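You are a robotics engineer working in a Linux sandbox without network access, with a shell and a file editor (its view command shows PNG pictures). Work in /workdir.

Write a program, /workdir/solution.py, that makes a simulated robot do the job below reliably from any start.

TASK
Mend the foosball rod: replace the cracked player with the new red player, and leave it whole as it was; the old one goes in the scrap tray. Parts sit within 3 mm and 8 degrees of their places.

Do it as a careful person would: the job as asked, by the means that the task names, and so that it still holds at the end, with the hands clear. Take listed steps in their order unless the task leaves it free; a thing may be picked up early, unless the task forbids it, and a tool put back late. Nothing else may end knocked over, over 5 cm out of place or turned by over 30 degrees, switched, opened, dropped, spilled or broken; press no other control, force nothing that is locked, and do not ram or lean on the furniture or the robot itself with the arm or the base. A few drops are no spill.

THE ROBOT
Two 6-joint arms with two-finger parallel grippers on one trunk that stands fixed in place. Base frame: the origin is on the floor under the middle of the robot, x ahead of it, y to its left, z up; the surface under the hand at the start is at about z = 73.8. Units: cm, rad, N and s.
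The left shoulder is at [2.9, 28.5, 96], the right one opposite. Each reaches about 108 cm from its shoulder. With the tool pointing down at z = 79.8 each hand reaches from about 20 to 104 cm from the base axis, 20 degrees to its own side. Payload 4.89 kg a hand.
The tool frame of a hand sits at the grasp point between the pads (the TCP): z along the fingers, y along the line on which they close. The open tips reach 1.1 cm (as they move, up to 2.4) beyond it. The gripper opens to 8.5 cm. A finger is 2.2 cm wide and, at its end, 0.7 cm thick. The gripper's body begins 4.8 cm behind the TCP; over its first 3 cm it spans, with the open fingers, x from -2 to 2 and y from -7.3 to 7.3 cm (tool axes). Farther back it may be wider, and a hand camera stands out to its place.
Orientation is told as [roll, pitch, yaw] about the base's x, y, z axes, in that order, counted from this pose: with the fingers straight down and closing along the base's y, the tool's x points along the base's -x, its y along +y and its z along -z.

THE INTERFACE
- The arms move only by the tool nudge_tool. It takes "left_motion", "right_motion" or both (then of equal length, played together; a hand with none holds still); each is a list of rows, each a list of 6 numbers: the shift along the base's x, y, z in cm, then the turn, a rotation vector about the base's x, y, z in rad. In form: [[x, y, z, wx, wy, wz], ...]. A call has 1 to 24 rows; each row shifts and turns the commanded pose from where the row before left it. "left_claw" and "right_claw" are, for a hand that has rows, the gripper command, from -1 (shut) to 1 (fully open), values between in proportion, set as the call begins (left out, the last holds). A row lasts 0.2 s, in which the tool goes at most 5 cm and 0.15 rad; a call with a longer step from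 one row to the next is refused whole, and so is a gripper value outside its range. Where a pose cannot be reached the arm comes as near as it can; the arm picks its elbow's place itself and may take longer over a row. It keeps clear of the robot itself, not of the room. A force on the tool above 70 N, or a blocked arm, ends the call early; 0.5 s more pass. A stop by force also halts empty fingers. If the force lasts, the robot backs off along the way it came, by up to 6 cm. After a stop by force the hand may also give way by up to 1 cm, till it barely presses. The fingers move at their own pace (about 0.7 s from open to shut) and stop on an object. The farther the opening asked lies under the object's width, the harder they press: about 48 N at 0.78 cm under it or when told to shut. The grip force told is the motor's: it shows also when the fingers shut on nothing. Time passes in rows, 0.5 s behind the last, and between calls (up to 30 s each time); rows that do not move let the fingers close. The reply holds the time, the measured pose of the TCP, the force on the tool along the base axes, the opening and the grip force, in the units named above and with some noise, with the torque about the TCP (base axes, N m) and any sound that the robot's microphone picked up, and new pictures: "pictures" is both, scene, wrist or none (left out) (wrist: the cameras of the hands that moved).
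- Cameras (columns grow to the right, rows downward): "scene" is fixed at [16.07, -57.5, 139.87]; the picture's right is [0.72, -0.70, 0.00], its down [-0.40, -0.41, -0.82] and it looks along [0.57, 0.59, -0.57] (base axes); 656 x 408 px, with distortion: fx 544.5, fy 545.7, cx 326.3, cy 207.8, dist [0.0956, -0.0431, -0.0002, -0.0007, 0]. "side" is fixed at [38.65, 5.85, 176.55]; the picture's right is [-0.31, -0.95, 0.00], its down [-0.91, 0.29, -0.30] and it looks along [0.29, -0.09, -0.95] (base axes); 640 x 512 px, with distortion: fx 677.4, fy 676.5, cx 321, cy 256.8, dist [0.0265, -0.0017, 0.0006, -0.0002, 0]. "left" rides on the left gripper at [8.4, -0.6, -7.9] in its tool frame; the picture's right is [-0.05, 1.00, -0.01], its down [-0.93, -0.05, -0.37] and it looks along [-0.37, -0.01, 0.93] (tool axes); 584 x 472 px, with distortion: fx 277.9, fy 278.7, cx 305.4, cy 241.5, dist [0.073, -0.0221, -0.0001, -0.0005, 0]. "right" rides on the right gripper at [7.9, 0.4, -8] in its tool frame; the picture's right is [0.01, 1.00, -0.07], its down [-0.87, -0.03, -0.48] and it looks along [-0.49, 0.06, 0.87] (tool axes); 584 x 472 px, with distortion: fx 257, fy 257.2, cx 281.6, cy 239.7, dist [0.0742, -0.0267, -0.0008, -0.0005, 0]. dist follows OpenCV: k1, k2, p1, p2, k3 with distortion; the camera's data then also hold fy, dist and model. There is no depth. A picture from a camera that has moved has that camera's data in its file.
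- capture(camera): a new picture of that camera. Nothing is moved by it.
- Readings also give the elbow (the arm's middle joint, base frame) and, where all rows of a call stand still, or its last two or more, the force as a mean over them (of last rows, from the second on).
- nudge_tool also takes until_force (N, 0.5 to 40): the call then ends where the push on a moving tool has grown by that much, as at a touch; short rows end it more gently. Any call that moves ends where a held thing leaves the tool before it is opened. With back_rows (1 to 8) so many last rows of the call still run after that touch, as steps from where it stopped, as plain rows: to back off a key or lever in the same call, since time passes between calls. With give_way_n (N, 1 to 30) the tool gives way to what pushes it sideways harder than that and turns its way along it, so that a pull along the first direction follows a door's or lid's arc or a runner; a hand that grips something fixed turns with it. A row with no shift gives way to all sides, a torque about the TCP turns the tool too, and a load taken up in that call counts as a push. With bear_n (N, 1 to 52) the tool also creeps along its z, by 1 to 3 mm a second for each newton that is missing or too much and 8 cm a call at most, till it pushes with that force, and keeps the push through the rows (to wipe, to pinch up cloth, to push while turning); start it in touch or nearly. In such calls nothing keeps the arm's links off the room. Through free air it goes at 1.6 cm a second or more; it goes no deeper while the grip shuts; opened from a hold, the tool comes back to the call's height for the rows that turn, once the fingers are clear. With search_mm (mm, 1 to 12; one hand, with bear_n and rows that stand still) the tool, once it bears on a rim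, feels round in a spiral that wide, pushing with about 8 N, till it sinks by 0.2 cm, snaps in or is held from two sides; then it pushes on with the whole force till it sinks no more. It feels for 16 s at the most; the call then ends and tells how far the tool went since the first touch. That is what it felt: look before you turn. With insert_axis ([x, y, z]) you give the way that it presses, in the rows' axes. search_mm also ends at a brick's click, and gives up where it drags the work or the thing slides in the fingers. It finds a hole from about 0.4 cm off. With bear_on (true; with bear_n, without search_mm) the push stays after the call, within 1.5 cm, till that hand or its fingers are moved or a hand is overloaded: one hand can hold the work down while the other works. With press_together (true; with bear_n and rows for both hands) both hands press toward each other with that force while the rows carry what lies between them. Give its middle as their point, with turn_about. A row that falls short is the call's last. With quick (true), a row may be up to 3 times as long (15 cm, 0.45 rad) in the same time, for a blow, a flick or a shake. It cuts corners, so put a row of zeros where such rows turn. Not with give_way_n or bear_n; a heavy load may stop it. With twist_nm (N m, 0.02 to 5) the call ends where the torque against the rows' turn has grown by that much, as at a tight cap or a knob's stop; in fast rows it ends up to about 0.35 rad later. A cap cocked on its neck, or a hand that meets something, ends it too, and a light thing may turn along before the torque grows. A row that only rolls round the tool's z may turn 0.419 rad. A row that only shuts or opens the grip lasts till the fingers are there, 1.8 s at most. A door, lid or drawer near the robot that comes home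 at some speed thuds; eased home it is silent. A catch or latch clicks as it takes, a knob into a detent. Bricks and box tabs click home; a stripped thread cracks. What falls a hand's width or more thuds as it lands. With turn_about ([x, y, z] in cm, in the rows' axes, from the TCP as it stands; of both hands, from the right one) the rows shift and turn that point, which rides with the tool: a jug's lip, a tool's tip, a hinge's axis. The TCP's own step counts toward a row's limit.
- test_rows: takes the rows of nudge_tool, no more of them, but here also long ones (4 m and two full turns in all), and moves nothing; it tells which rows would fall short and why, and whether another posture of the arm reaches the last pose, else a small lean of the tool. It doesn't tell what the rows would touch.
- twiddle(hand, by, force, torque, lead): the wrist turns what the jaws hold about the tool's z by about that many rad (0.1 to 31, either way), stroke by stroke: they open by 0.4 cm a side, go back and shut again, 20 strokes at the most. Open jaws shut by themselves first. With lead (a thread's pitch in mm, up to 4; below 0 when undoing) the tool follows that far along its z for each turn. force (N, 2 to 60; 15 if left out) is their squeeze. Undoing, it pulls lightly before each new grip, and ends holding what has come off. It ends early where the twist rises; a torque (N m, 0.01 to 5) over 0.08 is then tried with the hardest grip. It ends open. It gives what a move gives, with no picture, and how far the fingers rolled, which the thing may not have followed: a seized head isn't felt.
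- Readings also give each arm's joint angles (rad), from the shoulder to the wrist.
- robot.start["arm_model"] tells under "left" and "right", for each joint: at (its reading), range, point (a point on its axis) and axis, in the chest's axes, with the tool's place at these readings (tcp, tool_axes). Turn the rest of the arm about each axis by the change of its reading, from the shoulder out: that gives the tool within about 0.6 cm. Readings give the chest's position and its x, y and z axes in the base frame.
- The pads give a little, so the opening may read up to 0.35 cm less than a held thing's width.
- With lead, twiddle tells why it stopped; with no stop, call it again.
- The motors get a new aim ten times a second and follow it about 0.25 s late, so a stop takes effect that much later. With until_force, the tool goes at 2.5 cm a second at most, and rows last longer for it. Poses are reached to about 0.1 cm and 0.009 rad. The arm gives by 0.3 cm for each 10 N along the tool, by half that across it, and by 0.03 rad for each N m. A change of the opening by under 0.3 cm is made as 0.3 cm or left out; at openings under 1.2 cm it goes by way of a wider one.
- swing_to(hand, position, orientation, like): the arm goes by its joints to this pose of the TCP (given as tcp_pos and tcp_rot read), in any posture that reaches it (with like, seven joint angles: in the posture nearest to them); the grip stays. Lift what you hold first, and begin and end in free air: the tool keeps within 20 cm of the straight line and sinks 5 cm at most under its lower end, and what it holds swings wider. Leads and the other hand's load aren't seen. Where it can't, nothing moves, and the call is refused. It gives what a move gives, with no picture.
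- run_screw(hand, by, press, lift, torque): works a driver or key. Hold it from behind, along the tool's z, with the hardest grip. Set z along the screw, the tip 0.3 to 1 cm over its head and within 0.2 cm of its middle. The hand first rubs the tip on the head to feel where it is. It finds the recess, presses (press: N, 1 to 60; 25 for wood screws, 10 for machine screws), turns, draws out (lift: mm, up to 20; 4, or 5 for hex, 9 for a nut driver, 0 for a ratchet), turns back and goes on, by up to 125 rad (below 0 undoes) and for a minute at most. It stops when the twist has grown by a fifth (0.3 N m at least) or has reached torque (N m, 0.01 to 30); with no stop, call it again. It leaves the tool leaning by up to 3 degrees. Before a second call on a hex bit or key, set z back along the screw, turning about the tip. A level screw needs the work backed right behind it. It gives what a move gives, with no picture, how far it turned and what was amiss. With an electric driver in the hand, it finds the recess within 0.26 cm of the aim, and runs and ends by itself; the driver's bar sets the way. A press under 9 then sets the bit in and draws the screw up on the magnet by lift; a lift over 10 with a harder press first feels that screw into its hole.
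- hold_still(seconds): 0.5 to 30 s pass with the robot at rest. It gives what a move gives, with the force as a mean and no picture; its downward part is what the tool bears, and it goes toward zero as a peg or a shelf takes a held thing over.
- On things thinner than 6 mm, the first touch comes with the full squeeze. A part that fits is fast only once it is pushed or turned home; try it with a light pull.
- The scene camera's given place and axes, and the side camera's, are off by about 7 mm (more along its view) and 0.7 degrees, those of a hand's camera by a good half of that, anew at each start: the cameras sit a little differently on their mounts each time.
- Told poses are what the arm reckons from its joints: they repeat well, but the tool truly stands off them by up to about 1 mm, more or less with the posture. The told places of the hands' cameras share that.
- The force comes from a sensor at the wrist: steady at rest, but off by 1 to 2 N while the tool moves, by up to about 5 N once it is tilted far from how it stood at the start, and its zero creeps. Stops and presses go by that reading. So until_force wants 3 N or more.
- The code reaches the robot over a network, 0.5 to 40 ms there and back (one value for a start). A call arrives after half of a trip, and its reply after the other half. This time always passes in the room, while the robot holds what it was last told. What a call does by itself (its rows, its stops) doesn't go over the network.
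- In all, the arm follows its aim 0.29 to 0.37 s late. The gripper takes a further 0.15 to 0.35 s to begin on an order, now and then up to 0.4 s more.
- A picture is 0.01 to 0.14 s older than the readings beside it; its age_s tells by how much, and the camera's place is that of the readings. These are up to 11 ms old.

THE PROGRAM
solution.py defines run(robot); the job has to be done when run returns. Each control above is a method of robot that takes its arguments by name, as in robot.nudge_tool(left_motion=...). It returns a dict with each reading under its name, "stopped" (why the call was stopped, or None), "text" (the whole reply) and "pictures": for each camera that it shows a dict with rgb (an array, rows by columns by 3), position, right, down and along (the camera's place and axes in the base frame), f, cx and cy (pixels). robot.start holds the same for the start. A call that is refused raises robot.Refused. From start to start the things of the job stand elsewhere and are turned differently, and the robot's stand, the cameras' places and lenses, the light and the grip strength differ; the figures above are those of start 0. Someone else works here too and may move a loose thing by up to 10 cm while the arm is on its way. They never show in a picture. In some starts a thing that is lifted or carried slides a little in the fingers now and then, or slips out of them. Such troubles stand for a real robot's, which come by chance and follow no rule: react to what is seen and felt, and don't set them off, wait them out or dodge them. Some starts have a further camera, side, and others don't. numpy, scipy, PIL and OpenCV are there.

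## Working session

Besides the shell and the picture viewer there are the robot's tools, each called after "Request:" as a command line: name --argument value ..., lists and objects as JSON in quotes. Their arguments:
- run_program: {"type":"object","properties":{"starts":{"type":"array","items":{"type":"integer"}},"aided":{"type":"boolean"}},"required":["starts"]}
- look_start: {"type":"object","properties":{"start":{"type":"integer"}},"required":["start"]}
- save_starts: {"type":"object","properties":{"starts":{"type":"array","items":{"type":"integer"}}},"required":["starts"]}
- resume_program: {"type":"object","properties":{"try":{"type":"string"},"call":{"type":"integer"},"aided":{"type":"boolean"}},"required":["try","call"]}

Start 0 reads:
t: 0.0
left_tcp_pos: [57.15, 16.65, 111.68]
left_tcp_rot: [0.0, 0.0, 0.0]
left_contact_force: [0.0, 0.0, 0.0]
left_ft_torque: [0.0, 0.0, 0.0]
left_finger_gap: 8.5
left_finger_force: 0.0
left_joint angles: [0.223, 0.15, 0.0, 1.475, 1.625, 1.571, 0.223]
left_elbow: [12.1, 39.9, 138.0]
right_tcp_pos: [52.08, -29.69, 119.3]
right_tcp_rot: [0.002, -0.002, 0.0]
right_contact_force: [0.0, 0.0, 0.0]
right_ft_torque: [0.0, 0.0, 0.0]
right_finger_gap: 8.5
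right_finger_force: 0.0
right_joint angles: [-0.024, -0.073, 0.0, 1.515, 1.442, 1.569, -0.024]
right_elbow: [2.89, -41.2, 138.41]
chest position: [0.0, -0.0, 96.0]
chest axes: [[1.0, -0.0004, 0.0], [0.0004, 1.0, 0.0], [0.0, 0.0, 1.0]]
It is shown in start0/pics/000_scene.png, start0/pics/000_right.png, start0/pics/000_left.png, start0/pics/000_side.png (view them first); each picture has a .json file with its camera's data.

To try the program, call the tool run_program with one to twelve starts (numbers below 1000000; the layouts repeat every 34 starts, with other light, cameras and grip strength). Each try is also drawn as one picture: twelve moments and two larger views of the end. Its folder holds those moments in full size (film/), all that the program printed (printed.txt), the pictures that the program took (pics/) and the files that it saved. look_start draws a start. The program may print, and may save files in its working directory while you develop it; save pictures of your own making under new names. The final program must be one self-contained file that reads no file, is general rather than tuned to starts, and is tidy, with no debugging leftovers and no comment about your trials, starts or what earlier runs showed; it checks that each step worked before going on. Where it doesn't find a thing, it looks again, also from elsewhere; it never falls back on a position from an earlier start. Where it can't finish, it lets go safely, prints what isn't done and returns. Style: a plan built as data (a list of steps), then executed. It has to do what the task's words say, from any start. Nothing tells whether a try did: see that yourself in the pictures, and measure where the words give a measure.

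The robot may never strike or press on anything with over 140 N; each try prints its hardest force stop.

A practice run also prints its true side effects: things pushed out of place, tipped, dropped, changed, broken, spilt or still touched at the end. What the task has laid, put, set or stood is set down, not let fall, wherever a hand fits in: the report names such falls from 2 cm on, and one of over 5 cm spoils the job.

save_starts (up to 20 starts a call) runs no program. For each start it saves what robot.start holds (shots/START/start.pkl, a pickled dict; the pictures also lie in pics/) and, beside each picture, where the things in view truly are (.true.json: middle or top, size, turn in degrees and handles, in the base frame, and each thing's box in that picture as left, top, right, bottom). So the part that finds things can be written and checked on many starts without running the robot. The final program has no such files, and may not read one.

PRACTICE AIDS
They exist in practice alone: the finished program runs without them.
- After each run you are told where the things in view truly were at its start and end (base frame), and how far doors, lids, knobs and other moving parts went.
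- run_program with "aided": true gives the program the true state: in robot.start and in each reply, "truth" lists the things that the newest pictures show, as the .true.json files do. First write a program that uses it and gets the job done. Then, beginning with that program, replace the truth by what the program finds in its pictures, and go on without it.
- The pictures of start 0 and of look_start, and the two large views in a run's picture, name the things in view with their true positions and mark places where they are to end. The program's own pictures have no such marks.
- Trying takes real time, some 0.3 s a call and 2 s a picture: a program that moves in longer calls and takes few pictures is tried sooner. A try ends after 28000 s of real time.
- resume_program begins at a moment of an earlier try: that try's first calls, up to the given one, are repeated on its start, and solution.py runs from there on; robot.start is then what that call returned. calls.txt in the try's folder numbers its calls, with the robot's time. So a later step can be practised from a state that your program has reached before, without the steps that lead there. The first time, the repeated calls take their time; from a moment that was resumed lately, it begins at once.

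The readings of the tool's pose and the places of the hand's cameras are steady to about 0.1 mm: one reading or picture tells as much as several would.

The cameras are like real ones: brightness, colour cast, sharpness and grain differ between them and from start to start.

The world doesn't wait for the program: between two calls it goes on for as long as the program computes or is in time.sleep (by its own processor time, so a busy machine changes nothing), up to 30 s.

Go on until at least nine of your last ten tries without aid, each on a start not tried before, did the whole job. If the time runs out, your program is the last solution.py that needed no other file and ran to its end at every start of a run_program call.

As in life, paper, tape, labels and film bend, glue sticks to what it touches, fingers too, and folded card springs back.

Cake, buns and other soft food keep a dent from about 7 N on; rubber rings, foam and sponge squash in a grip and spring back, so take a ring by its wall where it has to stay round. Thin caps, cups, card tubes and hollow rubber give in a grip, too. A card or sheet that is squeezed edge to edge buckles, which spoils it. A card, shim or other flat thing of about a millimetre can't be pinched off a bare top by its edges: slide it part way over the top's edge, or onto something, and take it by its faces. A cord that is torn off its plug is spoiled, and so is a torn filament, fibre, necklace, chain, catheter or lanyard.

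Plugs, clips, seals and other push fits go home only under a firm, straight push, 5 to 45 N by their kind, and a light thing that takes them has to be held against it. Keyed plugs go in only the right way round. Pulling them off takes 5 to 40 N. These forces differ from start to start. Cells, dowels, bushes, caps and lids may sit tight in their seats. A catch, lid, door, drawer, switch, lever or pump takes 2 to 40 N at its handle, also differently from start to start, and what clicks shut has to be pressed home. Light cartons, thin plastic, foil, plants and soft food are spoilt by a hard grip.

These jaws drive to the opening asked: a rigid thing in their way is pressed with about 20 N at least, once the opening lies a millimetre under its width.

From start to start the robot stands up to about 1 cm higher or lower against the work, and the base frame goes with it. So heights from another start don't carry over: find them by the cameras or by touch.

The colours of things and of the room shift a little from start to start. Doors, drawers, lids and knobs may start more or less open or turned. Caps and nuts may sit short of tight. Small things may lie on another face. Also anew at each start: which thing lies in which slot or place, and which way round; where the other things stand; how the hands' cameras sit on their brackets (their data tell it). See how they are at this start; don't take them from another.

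```bash
cd /workdir; ls -laR . | head -50; cat start0/pics/*.json; nproc; python3 -V
```

```text
.:
total 16
drwxr-xr-x  4 agent agent 4096 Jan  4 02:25 .
drwxr-xr-x 22 root  root  4096 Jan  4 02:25 ..
drwxr-xr-x  2 agent agent 4096 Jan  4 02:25 pics
drwxr-xr-x  3 agent agent 4096 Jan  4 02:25 start0

./pics:
total 8
drwxr-xr-x 2 agent agent 4096 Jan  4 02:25 .
drwxr-xr-x 4 agent agent 4096 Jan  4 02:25 ..

./start0:
total 12
drwxr-xr-x 3 agent agent 4096 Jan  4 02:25 .
drwxr-xr-x 4 agent agent 4096 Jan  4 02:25 ..
drwxr-xr-x 2 agent agent 4096 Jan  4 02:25 pics

./start0/pics:
total 1600
drwxr-xr-x 2 agent agent   4096 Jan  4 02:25 .
drwxr-xr-x 3 agent agent   4096 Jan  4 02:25 ..
-rw-r--r-- 1 agent agent    274 Jan  1  1970 000_left.json
-rw-r--r-- 1 agent agent 406318 Jan  1  1970 000_left.png
-rw-r--r-- 1 agent agent    276 Jan  1  1970 000_right.json
-rw-r--r-- 1 agent agent 373597 Jan  1  1970 000_right.png
-rw-r--r-- 1 agent agent    276 Jan  1  1970 000_scene.json
-rw-r--r-- 1 agent agent 386406 Jan  1  1970 000_scene.png
-rw-r--r-- 1 agent agent    272 Jan  1  1970 000_side.json
-rw-r--r-- 1 agent agent 434559 Jan  1  1970 000_side.png
{"position": [48.82, 16.01, 119.54], "right": [0.0497, 0.9988, 0.0079], "down": [0.9288, -0.0491, 0.3673], "along": [0.3672, -0.0109, -0.93], "f": 277.9, "cx": 305.4, "cy": 241.5, "fy": 278.7, "dist": [0.073, -0.0221, -0.0001, -0.0005, 0], "model": "radial", "age_s": 0.026}{"position": [44.14, -29.26, 127.26], "right": [-0.0071, 0.9977, 0.0685], "down": [0.8735, -0.0272, 0.486], "along": [0.4868, 0.0633, -0.8713], "f": 257.0, "cx": 281.6, "cy": 239.7, "fy": 257.2, "dist": [0.0742, -0.0267, -0.0008, -0.0005, 0], "model": "radial", "age_s": 0.04}{"position": [16.07, -57.5, 139.87], "right": [0.7172, -0.6969, 0.0], "down": [-0.3954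, -0.4069, -0.8235], "along": [0.5738, 0.5906, -0.5674], "f": 544.5, "cx": 326.3, "cy": 207.8, "fy": 545.7, "dist": [0.0956, -0.0431, -0.0002, -0.0007, 0], "model": "radial", "age_s": 0.023}{"position": [38.65, 5.85, 176.55], "right": [-0.3057, -0.9521, 0.0], "down": [-0.907, 0.2913, -0.304], "along": [0.2895, -0.093, -0.9527], "f": 677.4, "cx": 321.0, "cy": 256.8, "fy": 676.5, "dist": [0.0265, -0.0017, 0.0006, -0.0002, 0], "model": "radial", "age_s": 0.043}2
Python 3.13.15
```

View /workdir/start0/pics/000_scene.png

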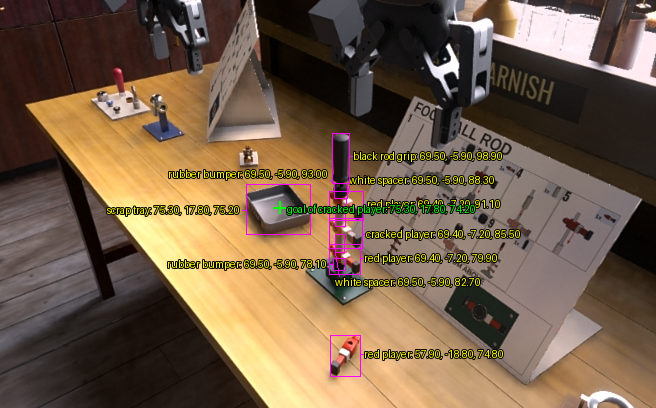

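View /workdir/start0/pics/000_right.png

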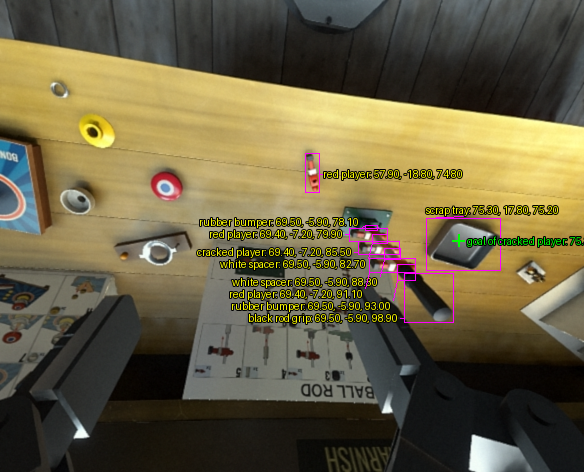

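View /workdir/start0/pics/000_left.png

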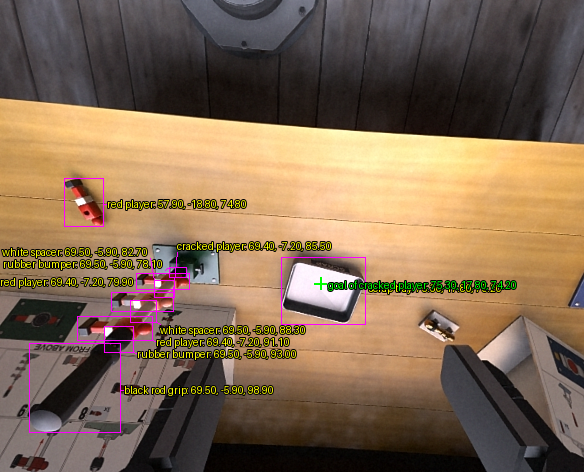

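View /workdir/start0/pics/000_side.png

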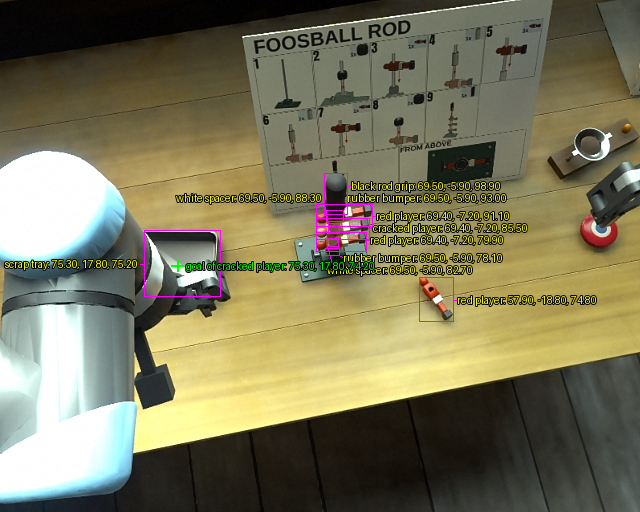

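Request:
save_starts --starts '[0,1,2,3,4,5,6,7,8,9,10,11,12,13,14,15,16,17,18,19]'

```text
shots/0: start.pkl, pics/000_scene.true.json, pics/000_right.true.json, pics/000_left.true.json, pics/000_side.true.json
shots/1: start.pkl, pics/000_scene.true.json, pics/000_right.true.json, pics/000_left.true.json, pics/000_side.true.json
shots/2: start.pkl, pics/000_scene.true.json, pics/000_right.true.json, pics/000_left.true.json, pics/000_side.true.json
shots/3: start.pkl, pics/000_scene.true.json, pics/000_right.true.json, pics/000_left.true.json, pics/000_side.true.json
shots/4: start.pkl, pics/000_scene.true.json, pics/000_right.true.json, pics/000_left.true.json, pics/000_side.true.json
shots/5: start.pkl, pics/000_scene.true.json, pics/000_right.true.json, pics/000_left.true.json, pics/000_side.true.json
shots/6: start.pkl, pics/000_scene.true.json, pics/000_right.true.json, pics/000_left.true.json, pics/000_side.true.json
shots/7: start.pkl, pics/000_scene.true.json, pics/000_right.true.json, pics/000_left.true.json, pics/000_side.true.json
shots/8: start.pkl, pics/000_scene.true.json, pics/000_right.true.json, pics/000_left.true.json, pics/000_side.true.json
shots/9: start.pkl, pics/000_scene.true.json, pics/000_right.true.json, pics/000_left.true.json, pics/000_side.true.json
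shots/10: start.pkl, pics/000_scene.true.json, pics/000_right.true.json, pics/000_left.true.json, pics/000_side.true.json
shots/11: start.pkl, pics/000_scene.true.json, pics/000_right.true.json, pics/000_left.true.json, pics/000_side.true.json
shots/12: start.pkl, pics/000_scene.true.json, pics/000_right.true.json, pics/000_left.true.json, pics/000_side.true.json
shots/13: start.pkl, pics/000_scene.true.json, pics/000_right.true.json, pics/000_left.true.json, pics/000_side.true.json
shots/14: start.pkl, pics/000_scene.true.json, pics/000_right.true.json, pics/000_left.true.json, pics/000_side.true.json
shots/15: start.pkl, pics/000_scene.true.json, pics/000_right.true.json, pics/000_left.true.json, pics/000_side.true.json
shots/16: start.pkl, pics/000_scene.true.json, pics/000_right.true.json, pics/000_left.true.json, pics/000_side.true.json
shots/17: start.pkl, pics/000_scene.true.json, pics/000_right.true.json, pics/000_left.true.json, pics/000_side.true.json
shots/18: start.pkl, pics/000_scene.true.json, pics/000_right.true.json, pics/000_left.true.json, pics/000_side.true.json
shots/19: start.pkl, pics/000_scene.true.json, pics/000_right.true.json, pics/000_left.true.json, pics/000_side.true.json
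```

Request:
save_starts --starts '[20,21,22,23,24,25,26,27,28,29,30,31,32,33]'

```text
shots/20: start.pkl, pics/000_scene.true.json, pics/000_right.true.json, pics/000_left.true.json, pics/000_side.true.json
shots/21: start.pkl, pics/000_scene.true.json, pics/000_right.true.json, pics/000_left.true.json, pics/000_side.true.json
shots/22: start.pkl, pics/000_scene.true.json, pics/000_right.true.json, pics/000_left.true.json, pics/000_side.true.json
shots/23: start.pkl, pics/000_scene.true.json, pics/000_right.true.json, pics/000_left.true.json, pics/000_side.true.json
shots/24: start.pkl, pics/000_scene.true.json, pics/000_right.true.json, pics/000_left.true.json, pics/000_side.true.json
shots/25: start.pkl, pics/000_scene.true.json, pics/000_right.true.json, pics/000_left.true.json, pics/000_side.true.json
shots/26: start.pkl, pics/000_scene.true.json, pics/000_right.true.json, pics/000_left.true.json, pics/000_side.true.json
shots/27: start.pkl, pics/000_scene.true.json, pics/000_right.true.json, pics/000_left.true.json, pics/000_side.true.json
shots/28: start.pkl, pics/000_scene.true.json, pics/000_right.true.json, pics/000_left.true.json, pics/000_side.true.json
shots/29: start.pkl, pics/000_scene.true.json, pics/000_right.true.json, pics/000_left.true.json, pics/000_side.true.json
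shots/30: start.pkl, pics/000_scene.true.json, pics/000_right.true.json, pics/000_left.true.json, pics/000_side.true.json
shots/31: start.pkl, pics/000_scene.true.json, pics/000_right.true.json, pics/000_left.true.json, pics/000_side.true.json
shots/32: start.pkl, pics/000_scene.true.json, pics/000_right.true.json, pics/000_left.true.json, pics/000_side.true.json
shots/33: start.pkl, pics/000_scene.true.json, pics/000_right.true.json, pics/000_left.true.json, pics/000_side.true.json
```

```bash
cd /workdir; ls shots/0 shots/0/pics; cat shots/0/pics/000_scene.true.json; echo; python3 -c "
import pickle
d=pickle.load(open('shots/0/start.pkl','rb'))
for k,v in d.items():
    if k!='pictures': print(k,repr(v))
for k,v in d['pictures'].items():
    print(k,{a:(b if a!='rgb' else b.shape) for a,b in v.items()})
"; pip list 2>/dev/null; free -g
```

```text
shots/0:
pics
start.pkl

shots/0/pics:
000_left.json
000_left.png
000_left.true.json
000_right.json
000_right.png
000_right.true.json
000_scene.json
000_scene.png
000_scene.true.json
000_side.json
000_side.png
000_side.true.json
{"time_s": 0.0, "things": [{"name": "rubber bumper", "centre": [69.5, -5.9, 78.1], "size": [2.2, 2.3, 1.8], "yaw": -97.0, "tilt": 0, "foot_top_z": [77.2, 79.0], "box": [333, 258, 345, 270]}, {"name": "red player", "centre": [69.4, -7.2, 79.9], "size": [7.5, 1.7, 2.0], "yaw": -97.0, "tilt": 0, "foot_top_z": [78.9, 81.0], "box": [329, 244, 360, 274]}, {"name": "white spacer", "centre": [69.5, -5.9, 82.7], "size": [1.4, 1.5, 3.6], "yaw": -97.0, "tilt": 0, "foot_top_z": [80.9, 84.5], "box": [335, 234, 344, 252]}, {"name": "red player", "centre": [57.9, -18.8, 74.8], "size": [7.5, 1.7, 2.0], "yaw": -166.0, "tilt": 0, "foot_top_z": [73.8, 75.8], "box": [330, 335, 360, 376]}, {"name": "white spacer", "centre":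 [69.5, -5.9, 88.3], "size": [1.4, 1.5, 3.6], "yaw": -97.0, "tilt": 0, "foot_top_z": [86.5, 90.1], "box": [335, 206, 345, 226]}, {"name": "red player", "centre": [69.4, -7.2, 91.1], "size": [7.5, 1.7, 2.0], "yaw": -97.0, "tilt": 0, "foot_top_z": [90.1, 92.1], "box": [329, 191, 363, 220]}, {"name": "rubber bumper", "centre": [69.5, -5.9, 93.0], "size": [2.2, 2.3, 1.8], "yaw": -97.0, "tilt": 0, "foot_top_z": [92.1, 93.9], "box": [334, 183, 347, 198]}, {"name": "black rod grip", "centre": [69.5, -5.9, 98.9], "size": [2.6, 2.7, 7.5], "yaw": -97.0, "tilt": 0, "foot_top_z": [95.2, 102.7], "box": [332, 133, 349, 183]}, {"name": "cracked player", "centre": [69.4, -7.2, 85.5], "size": [7.5, 1.7, 2.0], "yaw": -97.0, "tilt": 0, "foot_top_z": [84.5, 86.5], "box": [329, 218, 362, 248]}, {"name": "scrap tray", "top": [75.3, 17.8, 74.2], "size": [12.4, 9.4], "yaw": -108.0}, {"name": "scrap tray", "centre": [75.3, 17.8, 75.2], "size": [13.0, 10.0, 2.8], "yaw": -108.0, "tilt": 0, "foot_top_z": [73.8, 76.6], "box": [246, 184, 310, 234]}]}
stopped None
text 't: 0.0\nleft_tcp_pos: [57.15, 16.65, 111.68]\nleft_tcp_rot: [0.0, 0.0, 0.0]\nleft_contact_force: [0.0, 0.0, 0.0]\nleft_ft_torque: [0.0, 0.0, 0.0]\nleft_finger_gap: 8.5\nleft_finger_force: 0.0\nleft_joint angles: [0.223, 0.15, 0.0, 1.475, 1.625, 1.571, 0.223]\nleft_elbow: [12.1, 39.9, 138.0]\nright_tcp_pos: [52.08, -29.69, 119.3]\nright_tcp_rot: [0.002, -0.002, 0.0]\nright_contact_force: [0.0, 0.0, 0.0]\nright_ft_torque: [0.0, 0.0, 0.0]\nright_finger_gap: 8.5\nright_finger_force: 0.0\nright_joint angles: [-0.024, -0.073, 0.0, 1.515, 1.442, 1.569, -0.024]\nright_elbow: [2.89, -41.2, 138.41]\nchest position: [0.0, -0.0, 96.0]\nchest axes: [[1.0, -0.0004, 0.0], [0.0004, 1.0, 0.0], [0.0, 0.0, 1.0]]'
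t 0.0
left_tcp_pos [57.15, 16.65, 111.68]
left_tcp_rot [0.0, 0.0, 0.0]
left_contact_force [0.0, 0.0, 0.0]
left_ft_torque [0.0, 0.0, 0.0]
left_finger_gap 8.5
left_finger_force 0.0
left_joint angles [0.223, 0.15, 0.0, 1.475, 1.625, 1.571, 0.223]
left_elbow [12.1, 39.9, 138.0]
right_tcp_pos [52.08, -29.69, 119.3]
right_tcp_rot [0.002, -0.002, 0.0]
right_contact_force [0.0, 0.0, 0.0]
right_ft_torque [0.0, 0.0, 0.0]
right_finger_gap 8.5
right_finger_force 0.0
right_joint angles [-0.024, -0.073, 0.0, 1.515, 1.442, 1.569, -0.024]
right_elbow [2.89, -41.2, 138.41]
chest position [0.0, -0.0, 96.0]
chest axes [[1.0, -0.0004, 0.0], [0.0004, 1.0, 0.0], [0.0, 0.0, 1.0]]
arm_model {'left': {'at': [0.22288, 0.14992, 0.0, 1.47568, 1.6256, 1.57097, 0.22253], 'range': [[-2.96706, 2.96706], [-1.65806, 1.95477], [0.0, 0.0], [0.03491, 2.86234], [-1.15192, 4.76475], [-2.96706, 2.96706], [-3.05433, 3.05433]], 'point': [[6.0, 42.0, 0.0], [2.95, 28.54, 0.0], [2.95, 28.54, 0.0], [12.04, 39.91, 42.02], [50.21, 31.26, 39.87], [47.41, 18.88, 39.87], [57.16, 16.67, 29.87]], 'axis': [[0.0, 0.0, -1.0], [0.2211, 0.9753, 0.0], [0.0, 0.0, 0.0], [0.2211, 0.9753, 0.0], [-0.2211, -0.9753, 0.0], [0.9753, -0.2211, 0.0], [0.0, -0.0002, 1.0]], 'slides': [False, False, False, False, False, False, False], 'tcp': [57.16, 16.67, 15.67], 'tool_axes': [[-1.0, 0.0003, 0.0], [0.0003, 1.0, 0.0002], [0.0, 0.0002, -1.0]]}, 'right': {'at': [-0.02426, -0.07365, 0.0, 1.51407, 1.44199, 1.56975, -0.02391], 'range': [[-2.96706, 2.96706], [-1.65806, 1.95477], [0.0, 0.0], [0.03491, 2.86234], [-1.15192, 4.76475], [-2.96706, 2.96706], [-3.05433, 3.05433]], 'point': [[6.0, -42.0, 0.0], [6.34, -28.2, 0.0], [6.34, -28.2, 0.0], [2.89, -41.22, 42.38], [41.75, -42.17, 47.48], [42.06, -29.47, 47.48], [52.07, -29.7, 37.49]], 'axis': [[0.0,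 0.0, 1.0], [0.0243, 0.9997, 0.0], [0.0, 0.0, 0.0], [0.0243, 0.9997, 0.0], [-0.0243, -0.9997, 0.0], [-0.9997, 0.0243, -0.0015], [0.0015, 0.0009, -1.0]], 'slides': [False, False, False, False, False, False, False], 'tcp': [52.09, -29.69, 23.29], 'tool_axes': [[-1.0, 0.0003, -0.0015], [0.0003, 1.0, 0.0009], [0.0015, 0.0009, -1.0]]}}
scene {'position': array([ 16.07, -57.5 , 139.87]), 'right': array([ 0.7172, -0.6969,  0.    ]), 'down': array([-0.3954, -0.4069, -0.8235]), 'along': array([ 0.5738,  0.5906, -0.5674]), 'f': 544.5, 'cx': 326.3, 'cy': 207.8, 'fy': 545.7, 'dist': array([ 0.0956, -0.0431, -0.0002, -0.0007,  0.    ]), 'model': 'radial', 'age_s': 0.023, 'rgb': (408, 656, 3)}
right {'position': array([ 44.14, -29.26, 127.26]), 'right': array([-0.0071,  0.9977,  0.0685]), 'down': array([ 0.8735, -0.0272,  0.486 ]), 'along': array([ 0.4868,  0.0633, -0.8713]), 'f': 257.0, 'cx': 281.6, 'cy': 239.7, 'fy': 257.2, 'dist': array([ 0.0742, -0.0267, -0.0008, -0.0005,  0.    ]), 'model': 'radial', 'age_s': 0.04, 'rgb': (472, 584, 3)}
left {'position': array([ 48.82,  16.01, 119.54]), 'right': array([0.0497, 0.9988, 0.0079]), 'down': array([ 0.9288, -0.0491,  0.3673]), 'along': array([ 0.3672, -0.0109, -0.93  ]), 'f': 277.9, 'cx': 305.4, 'cy': 241.5, 'fy': 278.7, 'dist': array([ 0.073 , -0.0221, -0.0001, -0.0005,  0.    ]), 'model': 'radial', 'age_s': 0.026, 'rgb': (472, 584, 3)}
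side {'position': array([ 38.65,   5.85, 176.55]), 'right': array([-0.3057, -0.9521,  0.    ]), 'down': array([-0.907 ,  0.2913, -0.304 ]), 'along': array([ 0.2895, -0.093 , -0.9527]), 'f': 677.4, 'cx': 321.0, 'cy': 256.8, 'fy': 676.5, 'dist': array([ 0.0265, -0.0017,  0.0006, -0.0002,  0.    ]), 'model': 'radial', 'age_s': 0.043, 'rgb': (512, 640, 3)}
               total        used        free      shared  buff/cache   available
Mem:               3           0           3           0           0           3
Swap:              0           0           0
```

```bash
cd /workdir; mkdir -p dev v; cat > dev/ls.py <<'E'
import json,pickle,glob
import numpy as np
for s in range(34):
    th={}
    for c in ['scene','side','left','right']:
        for t in json.load(open(f'shots/{s}/pics/000_{c}.true.json'))['things']:
            if 'centre' in t: th[(t['name'],tuple(t['centre']))]=t
    d=pickle.load(open(f'shots/{s}/start.pkl','rb'))
    print('==',s,list(d['pictures']),d['left_tcp_pos'],d['right_tcp_pos'],d['pictures']['scene']['position'],d['chest position'])
    for t in sorted(th.values(),key=lambda t:t['centre'][2]):
        print('   ',t['name'],t['centre'],t['size'],t['yaw'],t['tilt'],t['foot_top_z'])
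E
python3 dev/ls.py > dev/ls.txt; head -90 dev/ls.txt; python3 -c "
import cv2,scipy,numpy;print(cv2.__version__,scipy.__version__,numpy.__version__)"; python3 -c "import torch"; python3 -c "import matplotlib"; python3 -c "import sklearn"; which gcc g++
```

```text
== 0 ['scene', 'right', 'left', 'side'] [57.15, 16.65, 111.68] [52.08, -29.69, 119.3] [ 16.07 -57.5  139.87] [0.0, -0.0, 96.0]
    red player [57.9, -18.8, 74.8] [7.5, 1.7, 2.0] -166.0 0 [73.8, 75.8]
    scrap tray [75.3, 17.8, 75.2] [13.0, 10.0, 2.8] -108.0 0 [73.8, 76.6]
    rubber bumper [69.5, -5.9, 78.1] [2.2, 2.3, 1.8] -97.0 0 [77.2, 79.0]
    red player [69.4, -7.2, 79.9] [7.5, 1.7, 2.0] -97.0 0 [78.9, 81.0]
    white spacer [69.5, -5.9, 82.7] [1.4, 1.5, 3.6] -97.0 0 [80.9, 84.5]
    cracked player [69.4, -7.2, 85.5] [7.5, 1.7, 2.0] -97.0 0 [84.5, 86.5]
    white spacer [69.5, -5.9, 88.3] [1.4, 1.5, 3.6] -97.0 0 [86.5, 90.1]
    red player [69.4, -7.2, 91.1] [7.5, 1.7, 2.0] -97.0 0 [90.1, 92.1]
    rubber bumper [69.5, -5.9, 93.0] [2.2, 2.3, 1.8] -97.0 0 [92.1, 93.9]
    black rod grip [69.5, -5.9, 98.9] [2.6, 2.7, 7.5] -97.0 0 [95.2, 102.7]
== 1 ['scene', 'right', 'left', 'side'] [53.28, 17.54, 110.8] [59.79, -29.59, 114.67] [ 29.23 -76.46 149.42] [0.0, 0.02, 95.99]
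    red player [52.9, -19.7, 74.7] [7.5, 1.7, 2.0] -79.0 0 [73.7, 75.7]
    scrap tray [69.0, 13.5, 75.1] [13.0, 10.0, 2.8] -76.0 0 [73.7, 76.5]
    rubber bumper [67.5, -13.7, 78.0] [2.2, 2.3, 1.8] -90.0 0 [77.1, 78.9]
    red player [67.5, -15.0, 79.9] [7.5, 1.7, 2.0] -90.0 0 [78.9, 80.9]
    white spacer [67.5, -13.7, 82.7] [1.4, 1.5, 3.6] -90.0 0 [80.9, 84.5]
    cracked player [67.5, -15.0, 85.5] [7.5, 1.7, 2.0] -90.0 0 [84.5, 86.5]
    white spacer [67.5, -13.8, 88.3] [1.4, 1.5, 3.6] -90.0 0 [86.5, 90.1]
    red player [67.5, -15.0, 91.1] [7.5, 1.7, 2.0] -90.0 0 [90.1, 92.1]
    rubber bumper [67.5, -13.8, 93.0] [2.2, 2.3, 1.8] -90.0 0 [92.1, 93.9]
    black rod grip [67.5, -13.7, 98.9] [2.6, 2.7, 7.5] -90.0 0 [95.2, 102.7]
== 2 ['scene', 'right', 'left', 'side'] [51.9, 21.11, 111.02] [56.65, -29.88, 114.38] [ 51.56 -70.16 169.01] [0.0, 0.0, 96.0]
    red player [75.2, -27.9, 75.8] [7.5, 1.7, 2.0] 113.0 0 [74.8, 76.8]
    rubber bumper [76.0, -8.8, 79.1] [2.2, 2.3, 1.8] -94.0 0 [78.2, 80.0]
    red player [75.9, -10.1, 81.0] [7.5, 1.7, 2.0] -94.0 0 [80.0, 82.0]
    white spacer [76.0, -8.8, 83.8] [1.4, 1.5, 3.6] -94.0 0 [82.0, 85.6]
    cracked player [75.9, -10.1, 86.6] [7.5, 1.7, 2.0] -94.0 0 [85.6, 87.6]
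    white spacer [76.0, -8.8, 89.4] [1.4, 1.5, 3.6] -94.0 0 [87.6, 91.2]
    red player [75.9, -10.1, 92.2] [7.5, 1.7, 2.0] -94.0 0 [91.2, 93.2]
    rubber bumper [76.0, -8.8, 94.1] [2.2, 2.3, 1.8] -94.0 0 [93.2, 95.0]
    black rod grip [76.0, -8.8, 100.0] [2.6, 2.7, 7.5] -94.0 0 [96.2, 103.7]
== 3 ['scene', 'right', 'left', 'side'] [53.53, 45.05, 110.25] [47.47, 0.62, 110.48] [ 28.25 111.19 172.99] [0.01, -0.0, 96.0]
    skirt spring [52.5, -26.0, 74.7] [2.1, 2.2, 0.9] -55.0 0 [74.3, 75.2]
    red player [86.9, 22.1, 75.3] [7.5, 1.7, 2.0] 70.0 0 [74.3, 76.3]
    red bumper cap [66.9, -17.3, 75.3] [5.6, 5.6, 2.0] -118.0 0 [74.3, 76.3]
    scrap tray [79.4, 50.1, 75.7] [13.0, 10.0, 2.8] -75.0 0 [74.3, 77.1]
    rubber bumper [74.9, 25.8, 78.6] [2.2, 2.3, 1.8] -94.0 0 [77.7, 79.5]
    red player [74.8, 24.6, 80.5] [7.5, 1.7, 2.0] -94.0 0 [79.5, 81.5]
    white spacer [74.9, 25.8, 83.3] [1.4, 1.5, 3.6] -94.0 0 [81.5, 85.1]
    cracked player [74.8, 24.5, 86.1] [7.5, 1.7, 2.0] -94.0 0 [85.0, 87.1]
    white spacer [74.9, 25.8, 88.9] [1.4, 1.5, 3.6] -94.0 0 [87.1, 90.7]
    red player [74.8, 24.5, 91.6] [7.5, 1.7, 2.0] -94.0 0 [90.6, 92.7]
    rubber bumper [74.9, 25.8, 93.5] [2.2, 2.3, 1.8] -94.0 0 [92.6, 94.4]
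    black rod grip [74.9, 25.8, 99.5] [2.6, 2.7, 7.5] -94.0 0 [95.7, 103.2]
== 4 ['scene', 'right', 'left', 'side'] [45.06, 33.39, 119.35] [55.21, -9.72, 113.16] [ 45.01 -65.06 155.01] [0.0, 0.01, 96.0]
    red player [77.7, 10.5, 75.5] [7.5, 1.7, 2.0] 75.0 0 [74.5, 76.5]
    rubber bumper [65.5, 6.8, 78.8] [2.2, 2.3, 1.8] -79.0 0 [77.9, 79.7]
    red player [65.7, 5.5, 80.7] [7.5, 1.7, 2.0] -79.0 0 [79.7, 81.7]
    white spacer [65.5, 6.8, 83.5] [1.4, 1.5, 3.6] -79.0 0 [81.7, 85.3]
    cracked player [65.7, 5.5, 86.2] [7.5, 1.7, 2.0] -79.0 0 [85.2, 87.3]
    white spacer [65.5, 6.7, 89.0] [1.4, 1.5, 3.6] -79.0 0 [87.2, 90.8]
    red player [65.7, 5.5, 91.8] [7.5, 1.7, 2.0] -79.0 0 [90.8, 92.8]
    rubber bumper [65.5, 6.7, 93.7] [2.2, 2.3, 1.8] -79.0 0 [92.8, 94.6]
    black rod grip [65.5, 6.8, 99.6] [2.6, 2.7, 7.5] -79.0 0 [95.9, 103.4]
== 5 ['scene', 'right', 'left', 'side'] [47.2, -4.47, 110.26] [58.77, -53.01, 110.99] [ 52.36 -95.44 161.56] [0.01, -0.0, 96.01]
    yellow bumper skirt [52.4, -73.9, 74.7] [5.3, 5.4, 1.7] -48.0 0 [73.8, 75.5]
    red player [56.2, -47.1, 74.8] [7.5, 1.7, 2.0] 24.0 0 [73.8, 75.8]
    red bumper cap [63.9, -77.1, 74.8] [5.6, 5.6, 2.0] -147.0 0 [73.8, 75.8]
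    scrap tray [73.7, -7.9, 75.2] [13.0, 10.0, 2.8] -81.0 0 [73.8, 76.6]
    rubber bumper [68.7, -33.5, 78.1] [2.2, 2.3, 1.8] -94.0 0 [77.2, 79.0]
    red player [68.6, -34.8, 80.0] [7.5, 1.7, 2.0] -94.0 0 [79.0, 81.0]
    white spacer [68.7, -33.5, 82.8] [1.4, 1.5, 3.6] -94.0 0 [81.0, 84.6]
    cracked player [68.6, -34.8, 85.6] [7.5, 1.7, 2.0] -94.0 0 [84.6, 86.6]
    white spacer [68.7, -33.5, 88.4] [1.4, 1.5, 3.6] -94.0 0 [86.6, 90.2]
    red player [68.6, -34.8, 91.2] [7.5, 1.7, 2.0] -94.0 0 [90.2, 92.2]
    rubber bumper [68.7, -33.5, 93.1] [2.2, 2.3, 1.8] -94.0 0 [92.2, 94.0]
    black rod grip [68.7, -33.5, 99.0] [2.6, 2.7, 7.5] -94.0 0 [95.2, 102.7]
== 6 ['scene', 'right', 'left', 'side'] [46.17, 10.67, 118.07] [55.46, -24.89, 110.72] [ 55.73  52.19 160.59] [0.01, -0.02, 96.01]
    red player [66.7, 1.3, 75.4] [7.5, 1.7, 2.0] -145.0 0 [74.4, 76.4]
    rubber bumper [76.1, -9.9, 78.7] [2.2, 2.3, 1.8] -86.0 0 [77.8, 79.6]
    red player [76.2, -11.2, 80.6] [7.5, 1.7, 2.0] -86.0 0 [79.5, 81.6]
    white spacer [76.1, -9.9, 83.4] [1.4, 1.5, 3.6] -86.0 0 [81.6, 85.2]
    cracked player [76.2, -11.2, 86.1] [7.5, 1.7, 2.0] -86.0 0 [85.1, 87.2]
    white spacer [76.1, -9.9, 88.9] [1.4, 1.5, 3.6] -86.0 0 [87.1, 90.7]
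    red player [76.2, -11.2, 91.7] [7.5, 1.7, 2.0] -86.0 0 [90.7, 92.7]
    rubber bumper [76.1, -9.9, 93.6] [2.2, 2.3, 1.8] -86.0 0 [92.7, 94.5]
    black rod grip [76.1, -9.9, 99.5] [2.6, 2.7, 7.5] -86.0 0 [95.8, 103.3]
== 7 ['scene', 'right', 'left', 'side'] [53.56, 16.5, 116.54] [47.75, -29.45, 117.67] [ 70.17 -88.94 150.01] [-0.01, -0.01, 96.01]
    red player [81.2, -28.7, 75.7] [7.5, 1.7, 2.0] 3.0 0 [74.7, 76.7]
    rubber bumper [72.7, -17.2, 79.0] [2.2, 2.3, 1.8] -80.0 0 [78.0, 79.9]
    red player [72.9, -18.4, 80.8] [7.5, 1.7, 2.0] -80.0 0 [79.8, 81.9]
    white spacer [72.7, -17.2, 83.6] [1.4, 1.5, 3.6] -80.0 0 [81.8, 85.4]
    cracked player [72.9, -18.5, 86.4] [7.5, 1.7, 2.0] -80.0 0 [85.4, 87.4]
    white spacer [72.7, -17.2, 89.2] [1.4, 1.5, 3.6] -80.0 0 [87.4, 91.0]
    red player [72.9, -18.5, 92.0] [7.5, 1.7, 2.0] -80.0 0 [91.0, 93.0]
    rubber bumper [72.7, -17.2, 93.9] [2.2, 2.3, 1.8] -80.0 0 [93.0, 94.8]
    black rod grip [72.7, -17.2, 99.8] [2.6, 2.7, 7.5] -80.0 0 [96.1, 103.6]
== 8 ['scene', 'right', 'left', 'side'] [55.46, 45.5, 118.71] [47.13, -5.62, 112.95] [ 57.73  91.21 139.14] [0.0, 0.01, 96.02]
    yellow bumper skirt [47.0, -21.6, 74.6] [5.3, 5.4, 1.7] -71.0 0 [73.7, 75.4]
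4.12.0 1.16.1 2.3.5Traceback (most recent call last):
  File "<string>", line 1, in <module>
    import torch
ModuleNotFoundError: No module named 'torch'
Traceback (most recent call last):
  File "<string>", line 1, in <module>
    import matplotlib
ModuleNotFoundError: No module named 'matplotlib'
Traceback (most recent call last):
  File "<string>", line 1, in <module>
    import sklearn
ModuleNotFoundError: No module named 'sklearn'
which: no gcc in (/usr/local/sbin:/usr/local/bin:/usr/sbin:/usr/bin:/sbin:/bin)
which: no g++ in (/usr/local/sbin:/usr/local/bin:/usr/sbin:/usr/bin:/sbin:/bin)
```

```bash
cd /workdir; cat > dev/mont.py <<'E'
import sys,cv2,numpy as np
def mont(files,out,cols=3,w=640):
    ims=[]
    for f in files:
        im=cv2.imread(f) if isinstance(f,str) else f
        im=cv2.resize(im,(w,int(im.shape[0]*w/im.shape[1])),interpolation=cv2.INTER_AREA if im.shape[1]>w else cv2.INTER_CUBIC)
        if isinstance(f,str): cv2.putText(im,f[-32:],(4,14),0,0.45,(0,255,255),1)
        ims.append(im)
    h=max(i.shape[0] for i in ims)
    ims=[np.pad(i,((0,h-i.shape[0]),(0,0),(0,0))) for i in ims]
    while len(ims)%cols: ims.append(ims[0]*0)
    cv2.imwrite(out,np.vstack([np.hstack(ims[i:i+cols]) for i in range(0,len(ims),cols)]))
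if __name__=='__main__':
    mont(sys.argv[4:],sys.argv[1],int(sys.argv[2]),int(sys.argv[3]))
E
python3 dev/mont.py v/m1.jpg 3 640 $(for s in 0 1 2 3 4 5 6 7 8 9 10 11; do echo shots/$s/pics/000_scene.png; done)
python3 -c "
import cv2
im=cv2.imread('shots/0/pics/000_side.png')[0:330,230:570]
cv2.imwrite('v/a.png',cv2.resize(im,None,fx=4,fy=4,interpolation=cv2.INTER_CUBIC))"
```

```text
(no output)
```

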